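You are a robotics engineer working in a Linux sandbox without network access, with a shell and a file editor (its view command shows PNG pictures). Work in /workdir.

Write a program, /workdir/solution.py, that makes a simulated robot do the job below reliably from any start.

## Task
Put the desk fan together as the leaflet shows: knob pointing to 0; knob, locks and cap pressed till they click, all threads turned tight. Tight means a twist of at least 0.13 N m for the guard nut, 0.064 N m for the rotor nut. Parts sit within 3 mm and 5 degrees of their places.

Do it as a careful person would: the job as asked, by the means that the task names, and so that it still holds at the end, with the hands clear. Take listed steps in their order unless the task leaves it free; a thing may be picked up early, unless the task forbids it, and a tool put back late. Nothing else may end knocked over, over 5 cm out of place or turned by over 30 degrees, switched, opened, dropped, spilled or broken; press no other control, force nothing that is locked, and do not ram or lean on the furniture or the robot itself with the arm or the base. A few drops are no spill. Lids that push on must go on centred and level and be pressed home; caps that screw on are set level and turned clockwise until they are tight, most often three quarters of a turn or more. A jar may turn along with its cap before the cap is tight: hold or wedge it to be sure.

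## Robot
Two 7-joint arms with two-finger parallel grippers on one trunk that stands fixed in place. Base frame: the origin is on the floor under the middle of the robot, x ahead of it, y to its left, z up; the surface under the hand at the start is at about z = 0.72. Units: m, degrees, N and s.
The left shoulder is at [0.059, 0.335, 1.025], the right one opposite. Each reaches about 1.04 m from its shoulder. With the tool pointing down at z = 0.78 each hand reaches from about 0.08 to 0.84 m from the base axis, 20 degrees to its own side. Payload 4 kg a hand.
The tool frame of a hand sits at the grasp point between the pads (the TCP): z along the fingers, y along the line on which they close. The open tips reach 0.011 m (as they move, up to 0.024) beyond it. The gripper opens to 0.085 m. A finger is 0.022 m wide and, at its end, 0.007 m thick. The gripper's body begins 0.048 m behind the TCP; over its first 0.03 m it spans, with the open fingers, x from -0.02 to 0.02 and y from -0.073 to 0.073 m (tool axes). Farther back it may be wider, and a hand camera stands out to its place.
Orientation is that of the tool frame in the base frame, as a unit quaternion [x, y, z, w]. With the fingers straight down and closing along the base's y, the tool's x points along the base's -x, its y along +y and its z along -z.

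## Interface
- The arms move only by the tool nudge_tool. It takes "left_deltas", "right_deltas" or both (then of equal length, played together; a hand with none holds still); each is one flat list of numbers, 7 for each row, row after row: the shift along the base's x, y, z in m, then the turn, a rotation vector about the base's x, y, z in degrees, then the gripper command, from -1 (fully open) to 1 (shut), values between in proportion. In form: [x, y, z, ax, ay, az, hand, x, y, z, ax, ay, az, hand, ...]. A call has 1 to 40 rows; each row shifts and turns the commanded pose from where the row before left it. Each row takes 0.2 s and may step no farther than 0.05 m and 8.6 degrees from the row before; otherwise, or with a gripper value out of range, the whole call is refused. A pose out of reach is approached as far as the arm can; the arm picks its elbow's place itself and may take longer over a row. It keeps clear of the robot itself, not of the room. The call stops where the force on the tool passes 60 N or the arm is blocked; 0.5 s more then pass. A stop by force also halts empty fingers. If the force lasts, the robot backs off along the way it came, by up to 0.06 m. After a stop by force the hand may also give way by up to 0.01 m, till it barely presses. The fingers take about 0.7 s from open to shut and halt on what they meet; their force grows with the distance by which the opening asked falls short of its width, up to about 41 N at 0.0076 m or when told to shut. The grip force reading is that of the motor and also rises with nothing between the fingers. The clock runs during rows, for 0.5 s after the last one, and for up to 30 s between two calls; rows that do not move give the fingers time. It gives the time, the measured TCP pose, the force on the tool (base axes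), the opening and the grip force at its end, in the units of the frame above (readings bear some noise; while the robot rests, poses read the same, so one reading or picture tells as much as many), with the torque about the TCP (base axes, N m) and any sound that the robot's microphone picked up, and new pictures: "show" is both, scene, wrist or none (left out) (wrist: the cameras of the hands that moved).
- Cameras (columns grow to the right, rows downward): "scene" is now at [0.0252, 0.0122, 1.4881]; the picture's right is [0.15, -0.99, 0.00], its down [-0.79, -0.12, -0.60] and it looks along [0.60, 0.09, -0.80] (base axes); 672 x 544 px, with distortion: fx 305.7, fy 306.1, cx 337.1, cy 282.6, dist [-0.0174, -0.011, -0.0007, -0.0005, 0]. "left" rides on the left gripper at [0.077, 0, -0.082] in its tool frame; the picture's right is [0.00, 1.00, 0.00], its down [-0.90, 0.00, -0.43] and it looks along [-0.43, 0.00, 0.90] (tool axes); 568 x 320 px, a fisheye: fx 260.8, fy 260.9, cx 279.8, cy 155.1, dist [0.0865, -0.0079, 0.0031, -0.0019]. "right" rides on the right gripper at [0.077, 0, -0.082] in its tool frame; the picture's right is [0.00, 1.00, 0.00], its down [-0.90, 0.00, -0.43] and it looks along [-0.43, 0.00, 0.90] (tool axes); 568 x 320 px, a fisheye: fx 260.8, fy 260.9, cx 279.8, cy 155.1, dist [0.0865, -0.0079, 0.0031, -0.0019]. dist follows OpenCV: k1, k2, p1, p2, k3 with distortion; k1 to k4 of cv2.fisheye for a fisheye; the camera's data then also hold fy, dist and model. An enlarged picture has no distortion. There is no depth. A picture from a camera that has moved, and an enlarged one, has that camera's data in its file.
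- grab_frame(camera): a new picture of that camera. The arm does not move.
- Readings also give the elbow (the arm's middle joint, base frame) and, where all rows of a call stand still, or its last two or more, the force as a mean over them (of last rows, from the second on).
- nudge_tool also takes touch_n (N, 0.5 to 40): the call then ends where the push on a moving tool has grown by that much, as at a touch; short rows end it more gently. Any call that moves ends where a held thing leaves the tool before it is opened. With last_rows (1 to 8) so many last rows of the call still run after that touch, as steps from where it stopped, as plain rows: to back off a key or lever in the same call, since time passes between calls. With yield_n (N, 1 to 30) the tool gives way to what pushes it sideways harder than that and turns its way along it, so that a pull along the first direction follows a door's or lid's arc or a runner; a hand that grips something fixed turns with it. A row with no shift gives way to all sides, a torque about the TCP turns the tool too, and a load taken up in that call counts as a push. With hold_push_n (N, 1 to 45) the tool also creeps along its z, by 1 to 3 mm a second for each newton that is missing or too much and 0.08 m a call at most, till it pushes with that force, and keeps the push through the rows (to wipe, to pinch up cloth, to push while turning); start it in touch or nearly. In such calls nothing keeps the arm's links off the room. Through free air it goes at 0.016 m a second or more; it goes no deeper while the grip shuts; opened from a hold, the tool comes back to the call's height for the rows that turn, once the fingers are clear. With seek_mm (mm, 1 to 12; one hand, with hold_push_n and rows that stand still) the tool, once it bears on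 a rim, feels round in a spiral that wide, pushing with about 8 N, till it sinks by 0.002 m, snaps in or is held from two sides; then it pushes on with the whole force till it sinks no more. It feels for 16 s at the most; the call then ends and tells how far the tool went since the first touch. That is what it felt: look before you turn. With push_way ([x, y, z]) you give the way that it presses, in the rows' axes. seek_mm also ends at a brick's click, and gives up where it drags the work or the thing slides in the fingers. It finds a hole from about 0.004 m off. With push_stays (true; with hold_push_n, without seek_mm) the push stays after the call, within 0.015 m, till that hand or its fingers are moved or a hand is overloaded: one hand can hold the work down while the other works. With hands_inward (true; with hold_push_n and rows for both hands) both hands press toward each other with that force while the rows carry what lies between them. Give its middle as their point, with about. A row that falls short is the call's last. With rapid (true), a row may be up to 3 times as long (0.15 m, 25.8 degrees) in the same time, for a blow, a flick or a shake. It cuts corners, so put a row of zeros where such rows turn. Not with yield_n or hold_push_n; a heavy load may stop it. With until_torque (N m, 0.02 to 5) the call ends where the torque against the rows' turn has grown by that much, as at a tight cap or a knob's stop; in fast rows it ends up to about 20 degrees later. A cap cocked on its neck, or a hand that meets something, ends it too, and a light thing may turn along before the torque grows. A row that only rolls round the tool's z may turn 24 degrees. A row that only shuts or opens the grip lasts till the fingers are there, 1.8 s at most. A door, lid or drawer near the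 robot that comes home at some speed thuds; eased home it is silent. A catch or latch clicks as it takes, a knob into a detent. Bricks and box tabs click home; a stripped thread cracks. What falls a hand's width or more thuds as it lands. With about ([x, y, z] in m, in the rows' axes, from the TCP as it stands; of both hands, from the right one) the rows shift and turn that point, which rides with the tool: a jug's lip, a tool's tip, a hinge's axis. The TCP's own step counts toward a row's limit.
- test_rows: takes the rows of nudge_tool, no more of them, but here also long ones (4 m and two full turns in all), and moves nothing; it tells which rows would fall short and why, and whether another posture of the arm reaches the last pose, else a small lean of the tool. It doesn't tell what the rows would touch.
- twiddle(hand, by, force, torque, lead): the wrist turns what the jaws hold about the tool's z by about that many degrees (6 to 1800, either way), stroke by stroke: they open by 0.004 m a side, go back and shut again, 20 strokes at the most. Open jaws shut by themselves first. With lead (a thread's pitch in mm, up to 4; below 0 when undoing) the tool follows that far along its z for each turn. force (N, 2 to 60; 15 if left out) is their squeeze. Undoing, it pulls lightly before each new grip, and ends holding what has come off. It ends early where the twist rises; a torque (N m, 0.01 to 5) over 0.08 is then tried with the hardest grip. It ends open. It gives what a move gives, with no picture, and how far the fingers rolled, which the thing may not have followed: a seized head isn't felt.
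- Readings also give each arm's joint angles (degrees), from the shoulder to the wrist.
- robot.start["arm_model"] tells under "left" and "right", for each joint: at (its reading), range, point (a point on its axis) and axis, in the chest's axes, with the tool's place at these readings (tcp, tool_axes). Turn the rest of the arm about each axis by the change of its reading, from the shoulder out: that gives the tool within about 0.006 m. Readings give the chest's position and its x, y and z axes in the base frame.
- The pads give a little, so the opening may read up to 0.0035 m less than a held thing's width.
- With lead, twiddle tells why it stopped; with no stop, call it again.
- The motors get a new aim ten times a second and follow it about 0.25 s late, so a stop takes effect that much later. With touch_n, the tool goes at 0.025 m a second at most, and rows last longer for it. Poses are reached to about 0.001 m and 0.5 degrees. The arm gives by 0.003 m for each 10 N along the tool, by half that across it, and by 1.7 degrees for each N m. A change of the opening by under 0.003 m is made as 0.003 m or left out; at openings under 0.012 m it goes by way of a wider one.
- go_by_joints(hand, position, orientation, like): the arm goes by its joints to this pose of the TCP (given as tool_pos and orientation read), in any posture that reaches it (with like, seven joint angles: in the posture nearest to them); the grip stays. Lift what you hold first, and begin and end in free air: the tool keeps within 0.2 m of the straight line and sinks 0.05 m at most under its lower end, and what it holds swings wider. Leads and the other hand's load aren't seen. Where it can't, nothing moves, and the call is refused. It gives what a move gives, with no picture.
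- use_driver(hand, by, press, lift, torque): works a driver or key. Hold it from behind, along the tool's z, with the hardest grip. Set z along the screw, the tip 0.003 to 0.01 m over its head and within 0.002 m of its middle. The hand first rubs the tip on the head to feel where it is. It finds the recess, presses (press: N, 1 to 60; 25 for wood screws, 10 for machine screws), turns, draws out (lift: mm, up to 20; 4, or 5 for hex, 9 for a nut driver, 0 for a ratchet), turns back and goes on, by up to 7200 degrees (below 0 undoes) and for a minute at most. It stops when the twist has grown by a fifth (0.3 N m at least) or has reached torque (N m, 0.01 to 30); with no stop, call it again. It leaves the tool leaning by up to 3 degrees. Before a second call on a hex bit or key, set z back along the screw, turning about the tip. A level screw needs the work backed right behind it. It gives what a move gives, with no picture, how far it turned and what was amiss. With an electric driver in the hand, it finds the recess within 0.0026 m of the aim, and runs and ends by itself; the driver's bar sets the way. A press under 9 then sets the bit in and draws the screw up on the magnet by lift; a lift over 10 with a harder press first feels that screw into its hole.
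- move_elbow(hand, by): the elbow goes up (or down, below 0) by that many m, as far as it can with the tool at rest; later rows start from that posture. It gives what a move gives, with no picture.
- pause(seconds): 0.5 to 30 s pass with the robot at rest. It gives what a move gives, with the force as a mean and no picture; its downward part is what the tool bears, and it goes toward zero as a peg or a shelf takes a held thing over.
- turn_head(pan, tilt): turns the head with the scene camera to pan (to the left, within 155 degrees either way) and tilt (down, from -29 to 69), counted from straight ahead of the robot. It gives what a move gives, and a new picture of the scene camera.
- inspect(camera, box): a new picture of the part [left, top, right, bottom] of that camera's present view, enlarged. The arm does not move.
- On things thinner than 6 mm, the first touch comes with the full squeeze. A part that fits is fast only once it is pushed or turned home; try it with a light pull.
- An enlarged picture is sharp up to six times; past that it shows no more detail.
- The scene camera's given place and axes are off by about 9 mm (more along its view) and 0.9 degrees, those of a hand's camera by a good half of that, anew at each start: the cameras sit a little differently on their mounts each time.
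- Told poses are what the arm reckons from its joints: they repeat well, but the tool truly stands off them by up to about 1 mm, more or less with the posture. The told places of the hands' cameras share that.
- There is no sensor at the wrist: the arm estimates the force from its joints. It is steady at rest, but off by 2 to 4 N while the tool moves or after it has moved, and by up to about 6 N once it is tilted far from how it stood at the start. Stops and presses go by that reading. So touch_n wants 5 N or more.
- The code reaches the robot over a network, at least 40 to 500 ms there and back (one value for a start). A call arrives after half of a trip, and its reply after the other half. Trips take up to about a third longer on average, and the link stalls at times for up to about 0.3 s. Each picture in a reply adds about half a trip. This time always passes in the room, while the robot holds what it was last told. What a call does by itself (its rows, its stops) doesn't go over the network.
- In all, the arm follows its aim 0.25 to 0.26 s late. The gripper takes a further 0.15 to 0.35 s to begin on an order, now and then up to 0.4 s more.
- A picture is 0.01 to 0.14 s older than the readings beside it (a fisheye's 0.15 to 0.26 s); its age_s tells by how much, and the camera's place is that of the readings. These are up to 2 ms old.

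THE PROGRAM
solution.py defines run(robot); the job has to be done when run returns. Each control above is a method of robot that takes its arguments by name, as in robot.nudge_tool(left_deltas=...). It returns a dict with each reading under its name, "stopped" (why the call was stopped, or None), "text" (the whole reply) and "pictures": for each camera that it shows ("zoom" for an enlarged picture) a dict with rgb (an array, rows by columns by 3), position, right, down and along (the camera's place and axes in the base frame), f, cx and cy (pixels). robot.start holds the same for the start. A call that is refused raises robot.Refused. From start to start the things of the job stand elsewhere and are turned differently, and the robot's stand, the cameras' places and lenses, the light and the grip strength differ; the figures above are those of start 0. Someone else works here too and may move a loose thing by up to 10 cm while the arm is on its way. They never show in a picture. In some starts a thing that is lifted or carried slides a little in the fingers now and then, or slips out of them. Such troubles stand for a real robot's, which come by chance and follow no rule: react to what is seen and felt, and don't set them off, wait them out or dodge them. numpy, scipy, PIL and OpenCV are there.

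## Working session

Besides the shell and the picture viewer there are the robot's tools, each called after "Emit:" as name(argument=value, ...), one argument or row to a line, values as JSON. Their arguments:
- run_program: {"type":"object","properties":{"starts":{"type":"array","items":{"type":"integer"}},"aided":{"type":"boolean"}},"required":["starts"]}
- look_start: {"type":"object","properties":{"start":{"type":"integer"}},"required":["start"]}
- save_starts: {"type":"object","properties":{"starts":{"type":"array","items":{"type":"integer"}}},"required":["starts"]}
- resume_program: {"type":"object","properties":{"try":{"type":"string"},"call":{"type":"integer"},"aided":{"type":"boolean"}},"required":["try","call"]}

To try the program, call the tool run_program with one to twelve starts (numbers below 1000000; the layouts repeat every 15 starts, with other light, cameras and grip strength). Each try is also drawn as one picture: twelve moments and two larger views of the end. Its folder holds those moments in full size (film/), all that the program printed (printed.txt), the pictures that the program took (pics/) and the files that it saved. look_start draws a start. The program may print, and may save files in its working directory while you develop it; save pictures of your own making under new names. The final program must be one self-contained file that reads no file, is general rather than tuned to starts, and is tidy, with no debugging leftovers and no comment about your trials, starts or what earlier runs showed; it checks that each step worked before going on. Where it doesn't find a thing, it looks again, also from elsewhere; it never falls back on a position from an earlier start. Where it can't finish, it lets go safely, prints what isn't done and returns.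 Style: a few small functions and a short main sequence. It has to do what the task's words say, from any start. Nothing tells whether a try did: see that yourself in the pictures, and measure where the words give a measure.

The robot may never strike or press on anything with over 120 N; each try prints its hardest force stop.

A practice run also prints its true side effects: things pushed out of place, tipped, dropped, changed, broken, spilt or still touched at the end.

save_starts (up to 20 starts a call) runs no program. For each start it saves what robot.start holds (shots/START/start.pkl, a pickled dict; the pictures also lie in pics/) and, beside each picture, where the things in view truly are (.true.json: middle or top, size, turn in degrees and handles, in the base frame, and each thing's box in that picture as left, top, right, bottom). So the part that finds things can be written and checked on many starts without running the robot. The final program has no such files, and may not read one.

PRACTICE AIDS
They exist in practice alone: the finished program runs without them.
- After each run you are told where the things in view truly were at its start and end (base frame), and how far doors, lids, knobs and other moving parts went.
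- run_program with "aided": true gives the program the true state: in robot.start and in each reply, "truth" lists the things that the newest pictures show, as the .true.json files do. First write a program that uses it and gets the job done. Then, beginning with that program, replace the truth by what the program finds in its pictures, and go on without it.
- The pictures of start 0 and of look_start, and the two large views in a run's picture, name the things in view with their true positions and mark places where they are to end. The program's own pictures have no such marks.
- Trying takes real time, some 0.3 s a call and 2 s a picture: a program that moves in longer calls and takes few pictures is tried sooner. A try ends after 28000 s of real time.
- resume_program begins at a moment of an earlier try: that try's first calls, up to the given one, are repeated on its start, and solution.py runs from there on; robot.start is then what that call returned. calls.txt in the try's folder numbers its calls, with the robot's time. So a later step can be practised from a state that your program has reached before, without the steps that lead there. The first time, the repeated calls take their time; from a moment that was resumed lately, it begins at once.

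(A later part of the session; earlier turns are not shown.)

```bash
cd /workdir/dev; cat p6_handle.py p7_main.py
```

```text
# ---------------------------------------------------------------- picking a part up

Grip = namedtuple("Grip", "width tips headings leans shifts side", defaults=[(0, 5, -5), 0])
LEANS = (20, 10, 0, 30)
GRIPS = {
    KNOB: Grip(28, 3, range(10, 360, 20), LEANS, (0,)),
    REAR_GUARD: Grip(6.3, 33, range(0, 360, 90), (0, 10, 20), (0,), 94.5),
    GUARD_NUT: Grip(47, 3, range(0, 360, 15), (0, 10, -10, 20, 30, -20)),
    ROTOR: Grip(42, 13, range(60, 360, 90), LEANS, (0,)),
    ROTOR_NUT: Grip(28, 4, range(0, 360, 45), (0, 10, -10, 20, 30, -20)),
    FRONT_GUARD: Grip(52, 31, range(0, 360, 15), (10, 0, 20), (0,)),
    LOCK: Grip(16, 4, range(0, 360, 15), LEANS),
    CAP: Grip(42, 2.5, range(0, 360, 15), LEANS)}
Plan = namedtuple("Plan", "cost arm hold opening seat")


def holds(grip):
    """The ways to grip a part, as poses of the tool in the part's frame, each with a cost."""
    for heading, lean, shift, side in product(grip.headings, grip.leans, grip.shifts,
                                              {grip.side, -grip.side}):
        height = grip.tips + 11 * abs(np.sin(np.radians(lean)))
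        tips = pose(yaw=heading) @ tool_pose(np.array([shift, side, height]) * MM, 0, lean)
        yield (tips @ pose((0, 0, -tip_reach(grip.width * MM))),
               0.15 * grip.leans.index(lean) + 0.1 * abs(shift))


def effort(arm, tool):
    strain = max(arm.strain(tool), arm.strain(raised(tool, 0.05)))
    return 2 * strain ** 2 + 20 * max(strain - 0.9, 0) + (arm.roll(tool) / 150) ** 2


def crowding(bench, tool, opening, points):
    return (max(0.004 - bench.headroom(tool, opening, points), 0) / 0.002) ** 2


def plan(bench, thing, seats):
    """The arm, the grip and the seat (each given with a cost) by which a part moves most easily."""
    grip, points = GRIPS[thing.shape], bench.obstacles(thing)
    starts = sorted(((cost + effort(arm, thing.pose @ hold), arm, hold)
                     for arm in bench.arms for hold, cost in holds(grip)), key=lambda start: start[0])
    best = Plan(np.inf, *[None] * 4)
    for cost, arm, hold in starts:
        if cost > best.cost:
            break
        extra, opening = min((crowding(bench, thing.pose @ hold, opening, points) + extra, opening)
                             for extra, gap in ((0, 14), (0.4, 8))
                             for opening in [(grip.width + gap) * MM])
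        for seat, total in seats:
            tool = bench.base @ seat @ hold
            total += cost + extra + effort(arm, tool)
            if total < best.cost:
                total += crowding(bench, tool, (grip.width + 6) * MM, points)
                best = min(best, Plan(total, arm, hold, opening, seat), key=lambda way: way.cost)
    log(f'plan {thing.shape.name} cost {best.cost:.2f} {best.arm.side} open {best.opening*1000:.0f} lean {180-tilt_of(best.hold):.0f} roll {best.arm.roll(thing.pose @ best.hold):.0f} {best.arm.roll(bench.base @ best.seat @ best.hold):.0f} strain {best.arm.strain(thing.pose @ best.hold):.2f} {best.arm.strain(bench.base @ best.seat @ best.hold):.2f} room {bench.room(thing.pose @ best.hold, best.opening, points)*1000:.1f} {bench.room(bench.base @ best.seat @ best.hold, (grip.width + 6) * MM, points)*1000:.1f} seat yaw {yaw_of(best.seat):.0f}')  #DBG
    return best


def refit(views, shape, guess, spread):
    """A part's pose from close by, or Trouble where the pictures do not show it there."""
    seen = fit(views, shape, guess, np.multiply(spread, [1] * 5 + [shape.period > 0]))
    if seen.score < 0.4:
        raise Trouble(f"the {shape.name} is not where it was")
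    return seen.pose


def check_hold(arm):
    """Measures the part in the hand: it may turn or slide between the fingers."""
    shape, part = arm.load.shape, arm.tool @ inv(arm.load.hold)
    grasp = pose(moved(arm.tool, (0, 0, 0.015)), heading_of(arm.tool))
    view, free = arm.look(shape, part, held=True), (1, 1, 1, 1 + 4 * (shape is REAR_GUARD), 1, shape.period > 0)
    seen, slid = (fit([view], shape, part, np.multiply(spread, free), grasp)
                  for spread in ((0.7, 0.7, 0.5, 0.5, 1, 3), (4, 1, 4, 0.7, 5, 8)))
    if slid.score > seen.score + 0.03:
        seen = fit([view], shape, slid.pose, np.multiply((1, 0.7, 1.5, 0.5, 2, 3), free), grasp)
    if seen.score < 0.45:
        raise Trouble(f"the {shape.name} does not sit well in the fingers")
    arm.load = arm.load._replace(hold=inv(seen.pose) @ arm.tool)


def viewpoint(bench, arm, tool, shape, where):
    """A free pose near another, and turned alike, from which the camera sees a shape well."""
    points, marks = bench.obstacles(), moved(where, shape.edges[::3, :3])

    def cost(goal):
        ray = unit((goal @ arm.eye)[:3, 3] - moved(where, shape.middle))
        hid = arm.unseen(goal, arm.width, arm.load, marks).mean()
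        return (np.linalg.norm(goal - tool) + 0.3 * hid + 2 * max(hid - 0.5, 0)
                + 0.12 * np.linalg.norm(ray[:2]) + 0.05 * arm.strain(goal) ** 2)

    goals = [pose(moved(pose(yaw=heading_of(tool)), shift) * MM) @ tool for shift in product(
        (0, -20, -40, -70, -100, -140), (0, -40, 40, -90, 90), (0, 30, 70))]
    for goal in sorted(goals, key=cost):
        if all(bench.headroom(way, arm.opening + arm.width * bool(arm.load), points) > 0.008
               for way in arm.path(tool, goal, 0.02)[1:]) and arm.strain(goal) < 1:
            return goal
    return tool


def pick(bench, thing, way):
    """Looks at a part from above and between the fingers, grips it and lifts it."""
    arm, shape, width = bench.take(way.arm), thing.shape, GRIPS[thing.shape].width * MM
    tilt = [0.5 * (shape.radius > 0.03)] * 2
    arm.opening = way.opening
    arm.travel(viewpoint(bench, arm, raised(thing.pose @ way.hold, 0.07), shape, thing.pose))
    first = arm.look(shape, thing.pose)
    thing.pose = refit([first], shape, thing.pose, (3, 3, 1, *tilt, 4))
    goal = thing.pose @ way.hold
    arm.move(raised(goal, 0.07))
    if arm.move(raised(goal, 0.02), 5 * MM, touch_n=8) or arm.move(goal, 3 * MM, touch_n=7):
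        raise Trouble(f"something is in the way to the {shape.name}")
    thing.pose = refit([first, arm.look(shape, thing.pose)], shape, thing.pose, (1, 1, 2, *tilt, 1))
    hold = inv(thing.pose) @ arm.tool
    arm.grip(0)
    if abs(arm.width - width) > 0.003:
        raise Trouble(f"the fingers missed the {shape.name}")
    bench.loose.remove(thing)
    arm.origin = arm.tool
    arm.load = Load(shape, hold, arm.width)
    arm.move(raised(arm.tool, 0.03), 0.01)
    check_hold(arm)
    overhang = shape.radius + 0.125 - apart(thing.pose, bench.base)
    if overhang > 0 and len(bench.mounted) > 1 and thing.pose[2, 3] < TABLE + 0.06:
        arm.move(pose([*overhang * unit((thing.pose - bench.base)[:2, 3]), 0]) @ arm.tool, 0.01)


# ---------------------------------------------------------------- setting it down

Step = namedtuple("Step", "shape seat landmark frame clear gate rest")


def at(x, y, z, yaw=0):
    return pose(np.array([x, y, z]) * MM, yaw)


def sight_seat(bench, arm, step, seat):
    """Carries a part to where the camera sees past it to its seat. Gives the seat's pose."""
    mark, target = bench.base @ step.frame, bench.base @ seat
    above = raised(target, (step.clear + 10) * MM) @ arm.load.hold
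    goal = viewpoint(bench, arm, above, step.landmark, mark)
    arm.travel(goal, max(bench.obstacles()[:, 2].max() + 0.02 + arm.load.hold[2, 3], goal[2, 3]), 0.02)
    check_hold(arm)
    seen = fit([arm.look(step.landmark, mark)], step.landmark, mark, (2, 2, 0.7, 0, 0, 0.7),
               pose(moved(mark, step.landmark.middle)))
    if seen.score < 0.4:
        raise Trouble("the fan is not where it was")
    return seen.pose @ inv(mark) @ target


def lower(arm, step, target):
    """Lowers a part on its seat. Where it lands too high, it tries beside that place."""
    arm.move(raised(target, (step.clear + 10) * MM) @ arm.load.hold, 0.015)
    for shift in ((0, 0), (0, 0), (1.2, 0), (-1.2, 0), (0, 1.2), (0, -1.2)):
        aim = pose(moved(pose(yaw=heading_of(arm.tool)), (*shift, 0)) * MM) @ target
        for height in (step.gate + 5, step.gate + 2, -2):
            touched = arm.move(raised(aim, height * MM) @ arm.load.hold, 2 * MM, touch_n=6)
            if height != step.gate + 2:
                check_hold(arm)
            if touched:
                break
        height = (arm.tool @ inv(arm.load.hold) - target)[2, 3] / MM
        log(f'landed {step.shape.name} {shift} {height:.1f} off {((arm.tool @ inv(arm.load.hold) - aim)[:2, 3] / MM).round(1)}')  #DBG
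        if height < step.rest:
            return
        arm.move(raised(arm.tool, 5 * MM))
    raise Trouble(f"the {step.shape.name} does not go on")


def release(arm):
    """Lets go. Gives the pose in which the part then lies."""
    shape, part = arm.load.shape, arm.tool @ inv(arm.load.hold)
    arm.load = None
    arm.grip(arm.width + 7 * MM)
    return refit([arm.look(shape, part)], shape, part, (1, 1, 2, 2, 2, 3))


def press(bench, shape, where):
    """Presses a part down with the shut fingertips, harder and harder, till it clicks."""
    top, points = moved(where, (0, 0, shape.height)), bench.obstacles()

    def cost(way):
        arm, tool = way
        return (effort(arm, tool) + (180 - tilt_of(tool)) / 40 + (apart(arm.tool, tool) > 0.1) / 2
                + crowding(bench, raised(tool, 0.005), 0, points))

    arm, tool = min(((arm, tool_pose(top, bearing(top - arm.shoulder) + roll, lean)
                      @ pose((0.01 * (lean > 0), 0, -tip_reach(0))))
                     for arm in bench.arms for roll in (0, -40, 40) for lean in LEANS), key=cost)
    bench.take(arm).travel(raised(tool, 0.02), HIGH)
    arm.grip(0)
    arm.settle(raised(tool, 0.01))
    free, clicks = arm.force[2], arm.clicks
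    arm.move(raised(tool, -0.004), 2 * MM, touch_n=6)
    log(f'touch {shape.name} {(arm.tool - tool)[2, 3] / MM:.1f} lean {180 - tilt_of(tool):.0f}')  #DBG
    for _ in range(30):
        push = arm.force[2] - free
        if arm.clicks > clicks or push > 49:
            break
        arm.play([[0, 0, -(2 if push < 35 else 1) * MM, 0, 0, 0], [0] * 6])
    log(f'pressed {shape.name} {(arm.tool - tool)[2, 3] / MM:.1f} {push:.0f} N clicks {arm.clicks - clicks}')  #DBG
    arm.move(raised(arm.tool, 0.035), 0.006)
    if arm.clicks == clicks:
        raise Trouble(f"the {shape.name} does not click")
    return arm


THREADS = {GUARD_NUT: (1.5, 0.19), ROTOR_NUT: (1.0, 0.1)}


def tighten(bench, shape, where, target):
    """Spins a nut down its thread till the twist rises."""
    grip, (pitch, torque) = GRIPS[shape], THREADS[shape]
    tips = np.r_[target[:2, 3], where[2, 3] + (grip.tips + 1) * MM]
    arm = bench.nearest(tips)
    if apart(arm.tool, target) > 0.03 or tilt_of(arm.tool) < 177:
        tool = tool_pose(tips + UP * tip_reach(grip.width * MM), bearing(tips - arm.shoulder))
        bench.take(arm).travel(raised(tool, 0.03))
        arm.grip((grip.width + 12) * MM)
        arm.move(tool, 3 * MM, touch_n=7)
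    arm.settle(tool_pose(tips + UP * tip_reach(grip.width * MM), heading_of(arm.tool)))
    for _ in range(3):
        if arm.note(bench.robot.twiddle(hand=arm.side, by=1440, torque=torque, lead=pitch))["stopped"]:
            break
    arm.opening = arm.width
    seen = refit([arm.look(shape, target)], shape, target, (0.7, 0.7, 3, 1, 1, 15))
    log('tightened', pstr(inv(target) @ seen))  #DBG
    if (seen - target)[2, 3] > 2 * MM or "torque" not in (arm.reply["stopped"] or ""):
        raise Trouble(f"the {shape.name} does not get tight")
    return arm


# ---------------------------------------------------------------- the job

HOME = np.eye(4)
STEPS = [
    Step(KNOB, at(*STEM, 28.5), DIGITS, HOME, 9.5, 9.5, 5.5),
    Step(REAR_GUARD, at(0, 0, 100), MOTOR, HOME, 56, 4.4, 6),
    Step(GUARD_NUT, at(0, 0, 104.6), SHAFT, HOME, 52, 10.5, 9.8),
    Step(ROTOR, at(0, 0, 122.2), SHAFT, HOME, 34, 25, 3),
    Step(ROTOR_NUT, at(0, 0, 148.3), ROTOR, at(0, 0, 122.2), 8, 8, 6.8),
    Step(FRONT_GUARD, at(0, 0, 144), REAR_GUARD, at(0, 0, 100), 14, 14, 4),
    *[Step(LOCK, at(*corner, 149.2), PIN, at(*corner, 149.2, 90 * turn), 9, 9, 6)
      for turn, corner in enumerate(CORNERS)],
    Step(CAP, at(0, 0, 186), FRONT_GUARD, at(0, 0, 144), 7, 7, 5)]


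def seats(step):
    """The poses in which a part may be set down, each with a cost."""
    if step.shape is KNOB:
        return [(step.seat @ pose(yaw=yaw), 0.6 * (yaw != 0) + abs(yaw) / 100)
                for yaw in range(-120, 121, 20)]
    every = 90 if step.shape.period == 90 else 15
    return [(step.seat @ pose(yaw=yaw), 0) for yaw in range(0, 360, every)]


def put_on(bench, step):
    """One attempt at a step."""
    shape, thing = step.shape, bench.locate(step.shape)
    way = plan(bench, thing, seats(step))
    arm = way.arm
    pick(bench, thing, way)
    target = sight_seat(bench, arm, step, way.seat)
    lower(arm, step, target)
    where = release(arm)
    error = inv(target) @ where
    log('released', shape.name, pstr(error))  #DBG
    tr(bench, arm, shape, where)  #DBG
    pointer = wrap(yaw_of(way.seat @ error)) if shape is KNOB else 0
    if error[2, 3] > (2.2 * MM if shape.radius > 0.1 else (step.rest + 2) * MM) or tilt_of(error) > (1.3 if shape.radius > 0.1 else 6) or abs(pointer) > 2.5:
        bench.loose.append(Thing(shape, where))
        raise Trouble(f"the {shape.name} does not sit right")
    if shape in THREADS:
        arm = tighten(bench, shape, where, target)
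    elif shape in (KNOB, LOCK, CAP):
        arm = press(bench, shape, where)
    bench.mounted.append((shape, way.seat))
    bench.find_fan(arm)
    tr(bench, arm, shape, where)  #DBG


def recover(bench):
    """Lays a part that is still held back where it came from, and lifts the hands clear."""
    for arm in bench.arms:
        if arm.load:
            shape = arm.load.shape
            arm.travel(raised(arm.origin, 0.015), HIGH + 0.03, 0.02)
            arm.move(raised(arm.origin, -0.002), 2 * MM, touch_n=6)
            bench.loose.append(Thing(shape, release(arm)))
        if arm.tool[2, 3] < HIGH - 0.01:
            arm.grip(max(arm.opening, arm.width + 8 * MM))
            arm.move(raised(arm.tool, HIGH - arm.tool[2, 3]), 0.02)
```

```bash
cd /workdir/dev; cat harness.py e11.py; cat sm.sh lg.sh ed.py mont.py ld.py
```

```text
# ================================================================ development only
import pickle, os, sys, time
np.set_printoptions(precision=4, suppress=True, linewidth=200)
LOGF = open('log.txt', 'w')
def log(*a):
    print(*a, file=LOGF); LOGF.flush()
def pstr(T):
    return f"({T[0,3]*1000:.1f},{T[1,3]*1000:.1f},{T[2,3]*1000:.1f}) yaw {yaw_of(T):.1f} tilt ({np.degrees(T[0,2]):.1f},{np.degrees(T[1,2]):.1f})"
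class Spy:
    def __init__(s, robot, n=0):
        s.r, s.n, s.start, s.Refused, s.truth = robot, n, robot.start, robot.Refused, robot.start.get('truth')
        s.t = robot.start.get('t', 0)
    def __getattr__(s, name):
        f = getattr(s.r, name)
        def call(**k):
            s.n += 1
            r = f(**k)
            s.t = r.get('t', s.t)
            if r.get('truth') is not None and r.get('pictures'): s.truth = r['truth']
            if name not in ('inspect', 'grab_frame'):
                side = k.get('hand') or ('left' if 'left_deltas' in k else 'right')
                opts = {a: b for a, b in k.items() if not a.endswith('deltas')}
                extra = [l for l in r['text'].split('\n') if not l.startswith(('left_', 'right_', 't:', 'chest', 'head')) and 'joints allow' not in l and 'stops so far' not in l]
                if side + '_tool_pos' in r:
                    R = Rotation.from_quat(r[side + '_orientation']).as_matrix()
                    log(f"  #{s.n} {s.t:.0f}s {name[:5]} {side[0]} {opts or ''} p={np.round(np.array(r[side+'_tool_pos'])*1000,1).tolist()} h={wrap(bearing(R[:,1])+90):.1f} F={r[side+'_force']} T={r[side+'_wrist_torque']} w={r[side+'_grip_width']*1000:.1f} g={r[side+'_grasp_force']} q={np.round(r[side+'_joint angles']).astype(int).tolist()}".replace(', ', ','), *[e[:300] for e in extra])
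                else: log(f"  #{s.n} {name}", r['text'][:400])
            return r
        return call
def truth(robot, name):
    robot.grab_frame(camera='scene')
    return [t for t in robot.truth if t['name'] == name]
def truth_pose(t):
    T = pose([*t['centre'][:2], t['foot_top_z'][0]], t['yaw'])
    return T @ pose((0, .04, 0)) if t['name'] == 'desk fan base' else T
def keep(view, name, **more):
    cv2.imwrite(name + '.png', view.rgb[..., ::-1])
    hand = None
    hand = None
    pickle.dump(dict(told=view.told, camera=view.camera, f=view.focal, centre=view.centre, hand=hand, **more), open(name + '.pkl', 'wb'))
def overlay(view, shape, where, name=None, text='', im=None, colour=(0, 0, 255)):
    if im is None: im = np.ascontiguousarray(view.rgb[..., ::-1]).copy()
    pts, _, _ = visible_edges(view, shape, where)
    for u in view.project(pts):
        cv2.circle(im, (int(round(u[0]*8)), int(round(u[1]*8))), 8, colour, -1, cv2.LINE_AA, 3)
    cv2.putText(im, text, (4, im.shape[0]-8), 0, 0.45, (0, 255, 0), 1)
    if name: cv2.imwrite(name, im)
    return im
SEQ = [0]
_fit, _search = fit, search
QUIET = [0]
def fit(views, shape, guess, spread, about=None, starts=120):
    f = _fit(views, shape, guess, spread, about, starts)
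    if not QUIET[0] and starts == 120 and SPY:
        SEQ[0] += 1
        n = f'f{SPY[0].n:04d}_{SEQ[0]%100:02d}_{shape.name.replace(" ", "")}'
        d = inv(guess) @ f.pose
        log(f'fit {n} {f.score:.2f} {pstr(f.pose)} moved {np.round((f.pose-guess)[:3,3]*1000,1).tolist()} {yaw_of(d):.1f}')
        cv2.imwrite(n + '.jpg', overlay(views[-1], shape, f.pose, text=f'{f.score:.2f}'))
    return f
SPY = []
_view = Arm.view
def _v(s, point, radius, held=False):
    v = _view(s, point, radius, held)
    if SPY:
        h = (s.tool, s.width)
        pickle.dump(dict(told=v.told, camera=v.camera, f=v.focal, centre=v.centre, hand=h), open(f'v{SPY[0].n:04d}.pkl', 'wb')); cv2.imwrite(f'v{SPY[0].n:04d}.png', v.rgb[..., ::-1])
    return v
Arm.view = _v
SHAPES = {k: v for k, v in list(globals().items()) if isinstance(v, Shape)}
def save_state(b, tag):
    nm = lambda sh: [k for k, v in SHAPES.items() if v is sh][0]
    d = {k: v for k, v in b.__dict__.items() if k not in ('robot', 'arms', 'loose', 'mounted')}
    d['loose'] = [(nm(t.shape), t.pose) for t in b.loose]; d['mounted'] = [(nm(s), T) for s, T in b.mounted]
    d['arms'] = [{k: v for k, v in a.__dict__.items() if k not in ('robot', 'reply', 'load')} for a in b.arms]; d['n'] = b.robot.n
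    pickle.dump(d, open(f'state_{tag}.pkl', 'wb')); log(f'=== {tag} call {b.robot.n} t={b.robot.t:.0f}')
def load_state(robot, fn):
    d = pickle.load(open(fn, 'rb')); b = Bench.__new__(Bench); spy = Spy(robot, d.pop('n')); SPY.append(spy)
    arms = []
    for x in d['arms']:
        a = Arm.__new__(Arm); a.__dict__.update(x); a.robot = spy; a.load = None; a.note(robot.start); arms.append(a)
    b.__dict__.update(d); b.robot, b.arms = spy, arms
    b.loose = [Thing(SHAPES[k], T) for k, T in d['loose']]; b.mounted = [(SHAPES[k], T) for k, T in d['mounted']]
    return b
def tr(b, arm, shape, where):
    v = arm.look(shape, where)
    if b.robot.truth: log('TRUE', *[(t['name'][-9:], t['centre'][:2], t['foot_top_z'][0], t['yaw'], t.get('tilt')) for t in b.robot.truth if t['name'] == 'desk fan base' or t['name'] == TNAMES[shape.name] and np.linalg.norm(t['centre'][:2] - where[:2, 3]) < 0.05])
    return v
TNAMES={'base':'desk fan base','rear guard':'rear fan guard','front guard':'front fan guard','rotor':'fan rotor','guard nut':'guard nut','rotor nut':'rotor nut','knob':'speed knob','lock':'guard lock','cap':'centre cap'}
def resume(robot):
    """the saved state whose hand poses are those of robot.start"""
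    import glob
    best = None
    for fn in sorted(glob.glob('/workdir/runs/*/state_*.pkl')):
        d = pickle.load(open(fn, 'rb'))
        e = sum(abs(a['tool'][:3, 3] - robot.start[a['side'] + '_tool_pos']).sum() for a in d['arms'])
        if best is None or e <= best[0]: best = e, fn
    log('resumed', best)
    return load_state(robot, best[1])
def run(robot):
    if robot.start.get('t', 0) > 0: b = resume(robot)
    else:
        robot = Spy(robot); SPY.append(robot)
        b = Bench(robot); b.survey(); save_state(b, 'survey')
    for k, step in list(enumerate(STEPS))[len(b.mounted):]:
        for attempt in range(3):
            try:
                put_on(b, step)
                break
            except Trouble as e:
                log('TROUBLE', e); print(k, e, 'call', b.robot.n)
                recover(b)
                b.find_fan(b.nearest(b.base[:3, 3]))
                for t in [t for t in b.loose if t.shape is step.shape and t.pose[2, 3] < TABLE + 0.01][:1]: b.overview(t.pose[:3, 3])
        else: return
        save_state(b, f's{k}')
    b.take(None); print('done')
#!/bin/bash
# sm.sh dir from : summary lines
sed -n "/${2:-.}/,/${3:-@@@}/p" /workdir/runs/$1/log.txt | grep -E "^(plan|landed|released|tightened|touch|pressed|TROUBLE|===|X ${X})|twidd.*stopped|heard|left the tool|hardest" | sed -E 's/ tilt \(-?0.0,-?0.0\)//g; s/\{.hand.*rolled:/ /; s/ strain.*room/ room/; s/p=.*q=\[[-0-9,]*\]//' | cut -c1-${W:-110}
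#!/bin/bash
# lg.sh dir from-pattern : log without the plain moves
sed -n "/${2:-.}/,/${3:-@@@}/p" /workdir/runs/$1/log.txt | grep -v -E '^  #[0-9]+ [0-9]+s (nudge|go_by) [lr] (\{.hand.*\})? p=.*q=\[[-0-9,]*\]$' | sed -E 's/ q=\[[-0-9,]*\]//; s/ T=\[[^]]*\]//; s/the commanded pose is now the measured one//; s/np.float64//g' | cut -c1-${W:-210}
def sub(fn, a, b, n=1):
    s=open(fn).read(); assert a in s, (fn,a); open(fn,'w').write(s.replace(a,b) if n==0 else s.replace(a,b,n))
import sys, cv2, numpy as np
out, cols = sys.argv[1], int(sys.argv[2]); fs=sys.argv[3:]
ims=[cv2.imread(f) for f in fs]
h=max(i.shape[0] for i in ims); w=max(i.shape[1] for i in ims)
T=[]
for f,i in zip(fs,ims):
    t=np.zeros((h,w,3),np.uint8); t[:i.shape[0],:i.shape[1]]=i
    cv2.putText(t,f.split('/')[-1][:-4],(4,14),0,0.45,(0,0,255),1); T.append(t)
while len(T)%cols: T.append(T[0]*0)
cv2.imwrite(out,np.vstack([np.hstack(T[i:i+cols]) for i in range(0,len(T),cols)]))
import glob, pickle, time, os
os.chdir('/tmp')
for _f in sorted(glob.glob('/workdir/dev/p[0-9]*.py'))+['/workdir/dev/harness.py']: exec(open(_f).read())
def load(fn, mount=None):
    d=pickle.load(open(fn+'.pkl','rb')); T=d['told']
    pic=dict(rgb=cv2.imread(fn+('.png' if os.path.exists(fn+'.png') else '.jpg'))[...,::-1].copy(),position=T[:3,3],right=T[:3,0],down=T[:3,1],along=T[:3,2],f=d['f'],cx=d['centre'][0],cy=d['centre'][1])
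    h=d['hand']
    v=View(pic,np.zeros(6) if mount is None else mount,(lambda p:behind_hand(h[0],h[1],p,T[:3,3])) if h else None); v.d=d
    if mount is None: v.camera=d['camera']
    return v
def tile(ims,fn,cols=3,k=1):
    h=max(i.shape[0] for i in ims); w=max(i.shape[1] for i in ims)
    T=[np.pad(i,((0,h-i.shape[0]),(0,w-i.shape[1]),(0,0))) for i in ims]
    while len(T)%cols: T.append(T[0]*0)
    o=np.vstack([np.hstack(T[i:i+cols]) for i in range(0,len(T),cols)])
    cv2.imwrite(fn,cv2.resize(o,None,fx=k,fy=k,interpolation=cv2.INTER_AREA))
NAMES={'base':'desk fan base','rear guard':'rear fan guard','front guard':'front fan guard','rotor':'fan rotor','guard nut':'guard nut','rotor nut':'rotor nut','knob':'speed knob','lock':'guard lock','cap':'centre cap'}
def tune(views, mk, p0, T0, free=(1,1,0,0,0,1), drums=(), slacks=(1.5,1.2,0.9,0.7,0.5,0.35,0.25,0.2,0.2), sig=1.0, fixed=(), nuis=0.15):
    names=list(p0); x=np.array([p0[k] for k in names],float); free=np.array(free,float); x0=x.copy(); n=len(x)
    drums=list(drums) or [(0,0,0)]; sg=np.array([1e-3 if k in fixed else sig for k in names])
    sh=lambda x:Shape('',mk(**dict(zip(names,x))),drums=drums)
    TT=lambda d:T0@twist(d*free*[MM,MM,MM,.01,.01,.01])
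    y=np.r_[np.zeros(6),x,np.zeros(3*len(views))]
    TV=lambda y,i:pose(y[6+n+3*i:9+n+3*i]*MM)@TT(y[:6])
    for sl in slacks:
        F=[]; s=sh(y[6:6+n])
        for i,v in enumerate(views):
            s2=Shape('',[s.edges.copy()],drums=drums); s2.edges[:,10]=np.arange(len(s.edges)); idx=visible_edges(v,s2,TV(y,i))[2][:,0].astype(int)
            if len(idx)<3: F.append(None); continue
            P,nr,off,st=edge_candidates(v,s,TV(y,i),3*sl*MM)
            g=max(sl*MM,1.0*np.linalg.norm(P.mean(0)-v.camera[:3,3])/v.focal)
            vo=st/(1+(off/g)**2)**2; k=vo.argmax(1); r=np.arange(len(k))
            F.append(TF(vo.max(1).mean(),P+nr*off[r,k][:,None],nr,vo.max(1),idx))
        def res(y):
            s=sh(y[6:6+n]); out=[]
            for i,(v,f) in enumerate(zip(views,F)):
                if f is None: continue
                T=TV(y,i)
                e=s.edges[f.index]; eye=moved(inv(T),v.camera[:3,3]); P,wall,face,fil=e[:,:3],e[:,3:6],e[:,6:9],e[:,9:10]
                b=unit(np.cross(np.cross(wall,face),eye-P)); b*=np.sign((b*(wall+face)).sum(1,keepdims=True))
                out.append(((moved(T,P+fil*(b-wall-face))-f.points)*f.normals).sum(1)*1000*np.sqrt(f.weights))
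            return np.r_[np.concatenate(out),(y[6:6+n]-x0)*0.2/sg,y[:6]*0.01,y[6+n:]*0.5/nuis]
        r=least_squares(res,y,max_nfev=4); y=r.x
    print(pstr(TT(y[:6])),{k:round(float(a),2) for k,a in zip(names,y[6:6+n])},'score',round(np.mean([f.score for f in F if f]),2),len(F),'nuis',abs(y[6+n:]).max().round(2))
    return sh(y[6:6+n]),TT(y[:6]),F
TF=namedtuple('TF','score points normals weights index')
```

```bash
cd /workdir/runs/018_start20; ls | head -80; ls film; /workdir/dev/lg.sh 018_start20 "=== s4" | head -120
```

```text
calls.txt
f0283_01_rotornut.jpg
f0400_02_rearguard.jpg
f0403_03_frontguard.jpg
f0407_04_frontguard.jpg
f0410_05_frontguard.jpg
f0410_06_frontguard.jpg
f0414_07_frontguard.jpg
f0414_08_frontguard.jpg
f0414_09_frontguard.jpg
f0415_10_rearguard.jpg
f0418_11_frontguard.jpg
f0418_12_frontguard.jpg
f0421_13_frontguard.jpg
f0421_14_frontguard.jpg
f0424_15_frontguard.jpg
f0424_16_frontguard.jpg
f0427_17_frontguard.jpg
f0427_18_frontguard.jpg
f0430_19_frontguard.jpg
f0430_20_frontguard.jpg
f0433_21_frontguard.jpg
f0433_22_frontguard.jpg
f0436_23_frontguard.jpg
f0436_24_frontguard.jpg
f0439_25_frontguard.jpg
f0439_26_frontguard.jpg
f0442_27_frontguard.jpg
f0442_28_frontguard.jpg
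f0445_29_frontguard.jpg
f0445_30_frontguard.jpg
f0445_31_frontguard.jpg
f0448_32_frontguard.jpg
f0448_33_frontguard.jpg
f0451_34_frontguard.jpg
f0451_35_frontguard.jpg
f0453_36_frontguard.jpg
f0457_37_frontguard.jpg
f0463_38_lock.jpg
f0467_39_lock.jpg
f0470_40_lock.jpg
f0470_41_lock.jpg
f0470_42_lock.jpg
f0477_43_frontguard.jpg
f0481_44_tray.jpg
f0486_45_lock.jpg
f0490_46_frontguard.jpg
f0494_47_tray.jpg
f0499_48_lock.jpg
f0503_49_lock.jpg
f0506_50_lock.jpg
f0506_51_lock.jpg
f0506_52_lock.jpg
f0512_53_lock.jpg
f0516_54_frontguard.jpg
film
film.png
log.txt
pics
printed.txt
solution.py
state_s5.pkl
v0283.pkl
v0283.png
v0287.pkl
v0287.png
v0288.pkl
v0288.png
v0290.pkl
v0290.png
v0291.pkl
v0291.png
v0293.pkl
v0293.png
v0294.pkl
v0294.png
v0296.pkl
v0296.png
v0297.pkl
v0297.png
00_0s.png
01_34s.png
02_71s.png
03_95s.png
04_158s.png
05_199s.png
06_282s.png
07_352s.png
08_620s.png
09_859s.png
10_1113s.png
11_1173s.png
```

```bash
cd /workdir/runs/018_start20; python3 /workdir/dev/mont.py /tmp/m.png 2 f0400_02_rearguard.jpg f0415_10_rearguard.jpg f0421_13_frontguard.jpg f0453_36_frontguard.jpg f0463_38_lock.jpg f0467_39_lock.jpg; /workdir/dev/lg.sh 018_start20 "f0400" "f0477" | grep -v "^fit.*frontguard" | cut -c1-190 | head -70; ls v04*.png | tr '\n' ' '
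```

```text
fit f0400_02_rearguard 0.56 (607.2,127.8,820.0) yaw -34.1 tilt (0.0,0.0) moved [0.9, -1.9, 0.0] -0.8
plan front guard cost 0.02 left open 66 lean 10 roll -14 17 strain 0.00 0.00 room 71.1 16.1 seat yaw 90
  #405 972s nudge l {'touch_n': 8} p=[549.8,-167.7,798.3] h=-59.9 F=[0.9,-0.1,2.3] w=66.3 g=0.0
  #406 975s nudge l {'touch_n': 7} p=[550.7,-168.3,778.1] h=-59.9 F=[-0.1,-0.1,2.9] w=66.3 g=0.0
fit f0415_10_rearguard 0.63 (607.5,128.0,820.0) yaw -34.1 tilt (0.0,0.0) moved [0.3, 0.2, -0.0] 0.0
  #417 993s nudge l {'touch_n': 6} p=[603.3,128.6,942.0] h=-6.1 F=[1.1,0.1,0.8] w=50.3 g=42.9
  #419 995s nudge l {'touch_n': 6} p=[603.6,128.7,938.1] h=-6.0 F=[-0.4,-0.3,1.9] w=50.3 g=42.0
  #420 996s nudge l {'touch_n': 6} p=[603.8,129.4,936.1] h=-5.9 F=[-0.2,0.2,2.4] w=50.3 g=42.4 stopped in row 4 (left hand): the force on the tool changed by as much as was asked; the comman
landed front guard (0, 0) 13.7 off [-0.1  0.3]
  #423 999s nudge l {'touch_n': 6} p=[603.7,129.3,941.9] h=-5.5 F=[0.8,0.5,0.3] w=50.3 g=42.4
  #425 1001s nudge l {'touch_n': 6} p=[603.0,128.9,938.5] h=-6.0 F=[0.4,0.3,1.2] w=50.3 g=42.9
  #426 1003s nudge l {'touch_n': 6} p=[602.6,128.6,936.2] h=-5.9 F=[-0.9,0.3,3.1] w=50.3 g=41.5 stopped in row 4 (left hand): the force on the tool changed by as much as was asked; the comma
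landed front guard (0, 0) 13.8 off [-0.6 -0.8]
  #429 1006s nudge l {'touch_n': 6} p=[603.9,129.3,942.1] h=-6.0 F=[-0.8,0.1,-1.2] w=50.3 g=42.3
  #431 1007s nudge l {'touch_n': 6} p=[604.7,128.8,938.6] h=-6.0 F=[0.0,-0.3,0.5] w=50.3 g=42.3
  #432 1009s nudge l {'touch_n': 6} p=[604.1,128.4,935.9] h=-5.6 F=[0.0,-0.1,0.2] w=50.3 g=42.3 stopped in row 5 (left hand): the force on the tool changed by as much as was asked; the comma
landed front guard (1.2, 0) 13.3 off [-0.3 -0.2]
  #435 1012s nudge l {'touch_n': 6} p=[601.8,128.8,941.2] h=-6.1 F=[0.9,1.0,0.9] w=50.3 g=42.2
  #437 1014s nudge l {'touch_n': 6} p=[601.8,129.8,939.1] h=-6.1 F=[0.2,0.3,0.1] w=50.3 g=42.0
  #438 1016s nudge l {'touch_n': 6} p=[602.3,129.0,936.4] h=-5.8 F=[0.8,-0.1,1.6] w=50.3 g=42.9 stopped in row 5 (left hand): the force on the tool changed by as much as was asked; the comma
landed front guard (-1.2, 0) 13.6 off [ 0.5 -0.6]
  #441 1019s nudge l {'touch_n': 6} p=[603.2,130.4,940.7] h=-5.7 F=[0.2,-1.6,0.0] w=50.3 g=42.0
  #443 1020s nudge l {'touch_n': 6} p=[602.4,130.2,938.9] h=-5.7 F=[0.4,0.1,0.7] w=50.3 g=42.5
  #444 1023s nudge l {'touch_n': 6} p=[604.9,131.5,930.0] h=-5.5 F=[1.8,1.6,4.2] w=50.3 g=42.1 stopped in row 8 (left hand): the force on the tool changed by as much as was asked; the comman
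landed front guard (0, 1.2) 7.7 off [-1.1  1.8]
  #447 1026s nudge l {'touch_n': 6} p=[601.2,126.9,942.7] h=-6.6 F=[0.5,-0.3,-0.8] w=50.3 g=42.4
  #449 1028s nudge l {'touch_n': 6} p=[601.3,127.9,937.5] h=-6.2 F=[-0.2,-0.4,1.1] w=50.3 g=42.4
  #450 1031s nudge l {'touch_n': 6} p=[602.1,127.7,922.6] h=-6.1 F=[1.3,-0.9,5.7] w=50.3 g=42.4
landed front guard (0, -1.2) 0.3 off [0.6 0. ]
released front guard (-0.9,-0.8,0.2) yaw 0.2 tilt (0.1,-0.2)
TRUE (' fan base', [0.581, 0.097], 0.72, -41.0, 0) ('fan guard', [0.607, 0.127], 0.864, -34.0, 0)
TRUE (' fan base', [0.581, 0.097], 0.72, -41.0, 0) ('fan guard', [0.607, 0.127], 0.864, -34.0, 0)
=== s5 call 458 t=1038
plan lock cost 2.42 right open 30 lean 30 roll -3 -26 strain 0.00 0.40 room 2.3 4.8 seat yaw 45
fit f0463_38_lock 0.81 (756.2,-301.9,720.2) yaw -0.0 tilt (0.0,0.0) moved [0.2, -0.9, 0.2] 0.0
  #465 1055s nudge r {'touch_n': 8} p=[747.9,-302.3,770.6] h=0.0 F=[1.7,1.0,-0.6] w=30.0 g=0.0
  #466 1057s nudge r {'touch_n': 7} p=[748.3,-301.5,751.5] h=0.0 F=[2.2,0.3,-2.7] w=30.0 g=0.0
fit f0467_39_lock 0.84 (756.2,-301.9,720.5) yaw -0.0 tilt (0.0,0.0) moved [0.0, 0.0, 0.4] 0.0
fit f0470_40_lock 0.47 (756.4,-302.8,750.0) yaw -0.0 tilt (0.0,0.5) moved [-0.7, -0.8, 0.0] 0.0
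fit f0470_41_lock 0.69 (755.8,-303.3,750.5) yaw 0.0 tilt (1.8,0.6) moved [-1.3, -1.3, 0.6] 0.0
fit f0470_42_lock 0.83 (755.8,-303.7,750.3) yaw 0.0 tilt (1.7,0.6) moved [-0.0, -0.4, -0.3] -0.0
  #471 1069s nudge r  p=[749.0,-302.0,965.0] h=-0.0 F=[2.5,-0.4,-3.1] w=15.6 g=44.3 heard: thud
  #472 1070s nudge r  p=[737.7,-243.2,964.5] h=1.3 F=[1.3,0.3,-2.3] w=0.0 g=36.2 heard: thud stopped in row 4 (right hand): the held thing left the tool; 
TROUBLE the part slipped out of the fingers
v0400.png v0403.png v0407.png v0410.png v0414.png v0415.png v0418.png v0421.png v0424.png v0427.png v0430.png v0433.png v0436.png v0439.png v0442.png v0445.png v0448.png v0451.png v0453.png v0454.png v0457.png v0458.png v0463.png v0467.png v0470.png v0477.png v0481.png v0486.png v0490.png v0494.png v0499.png 
```

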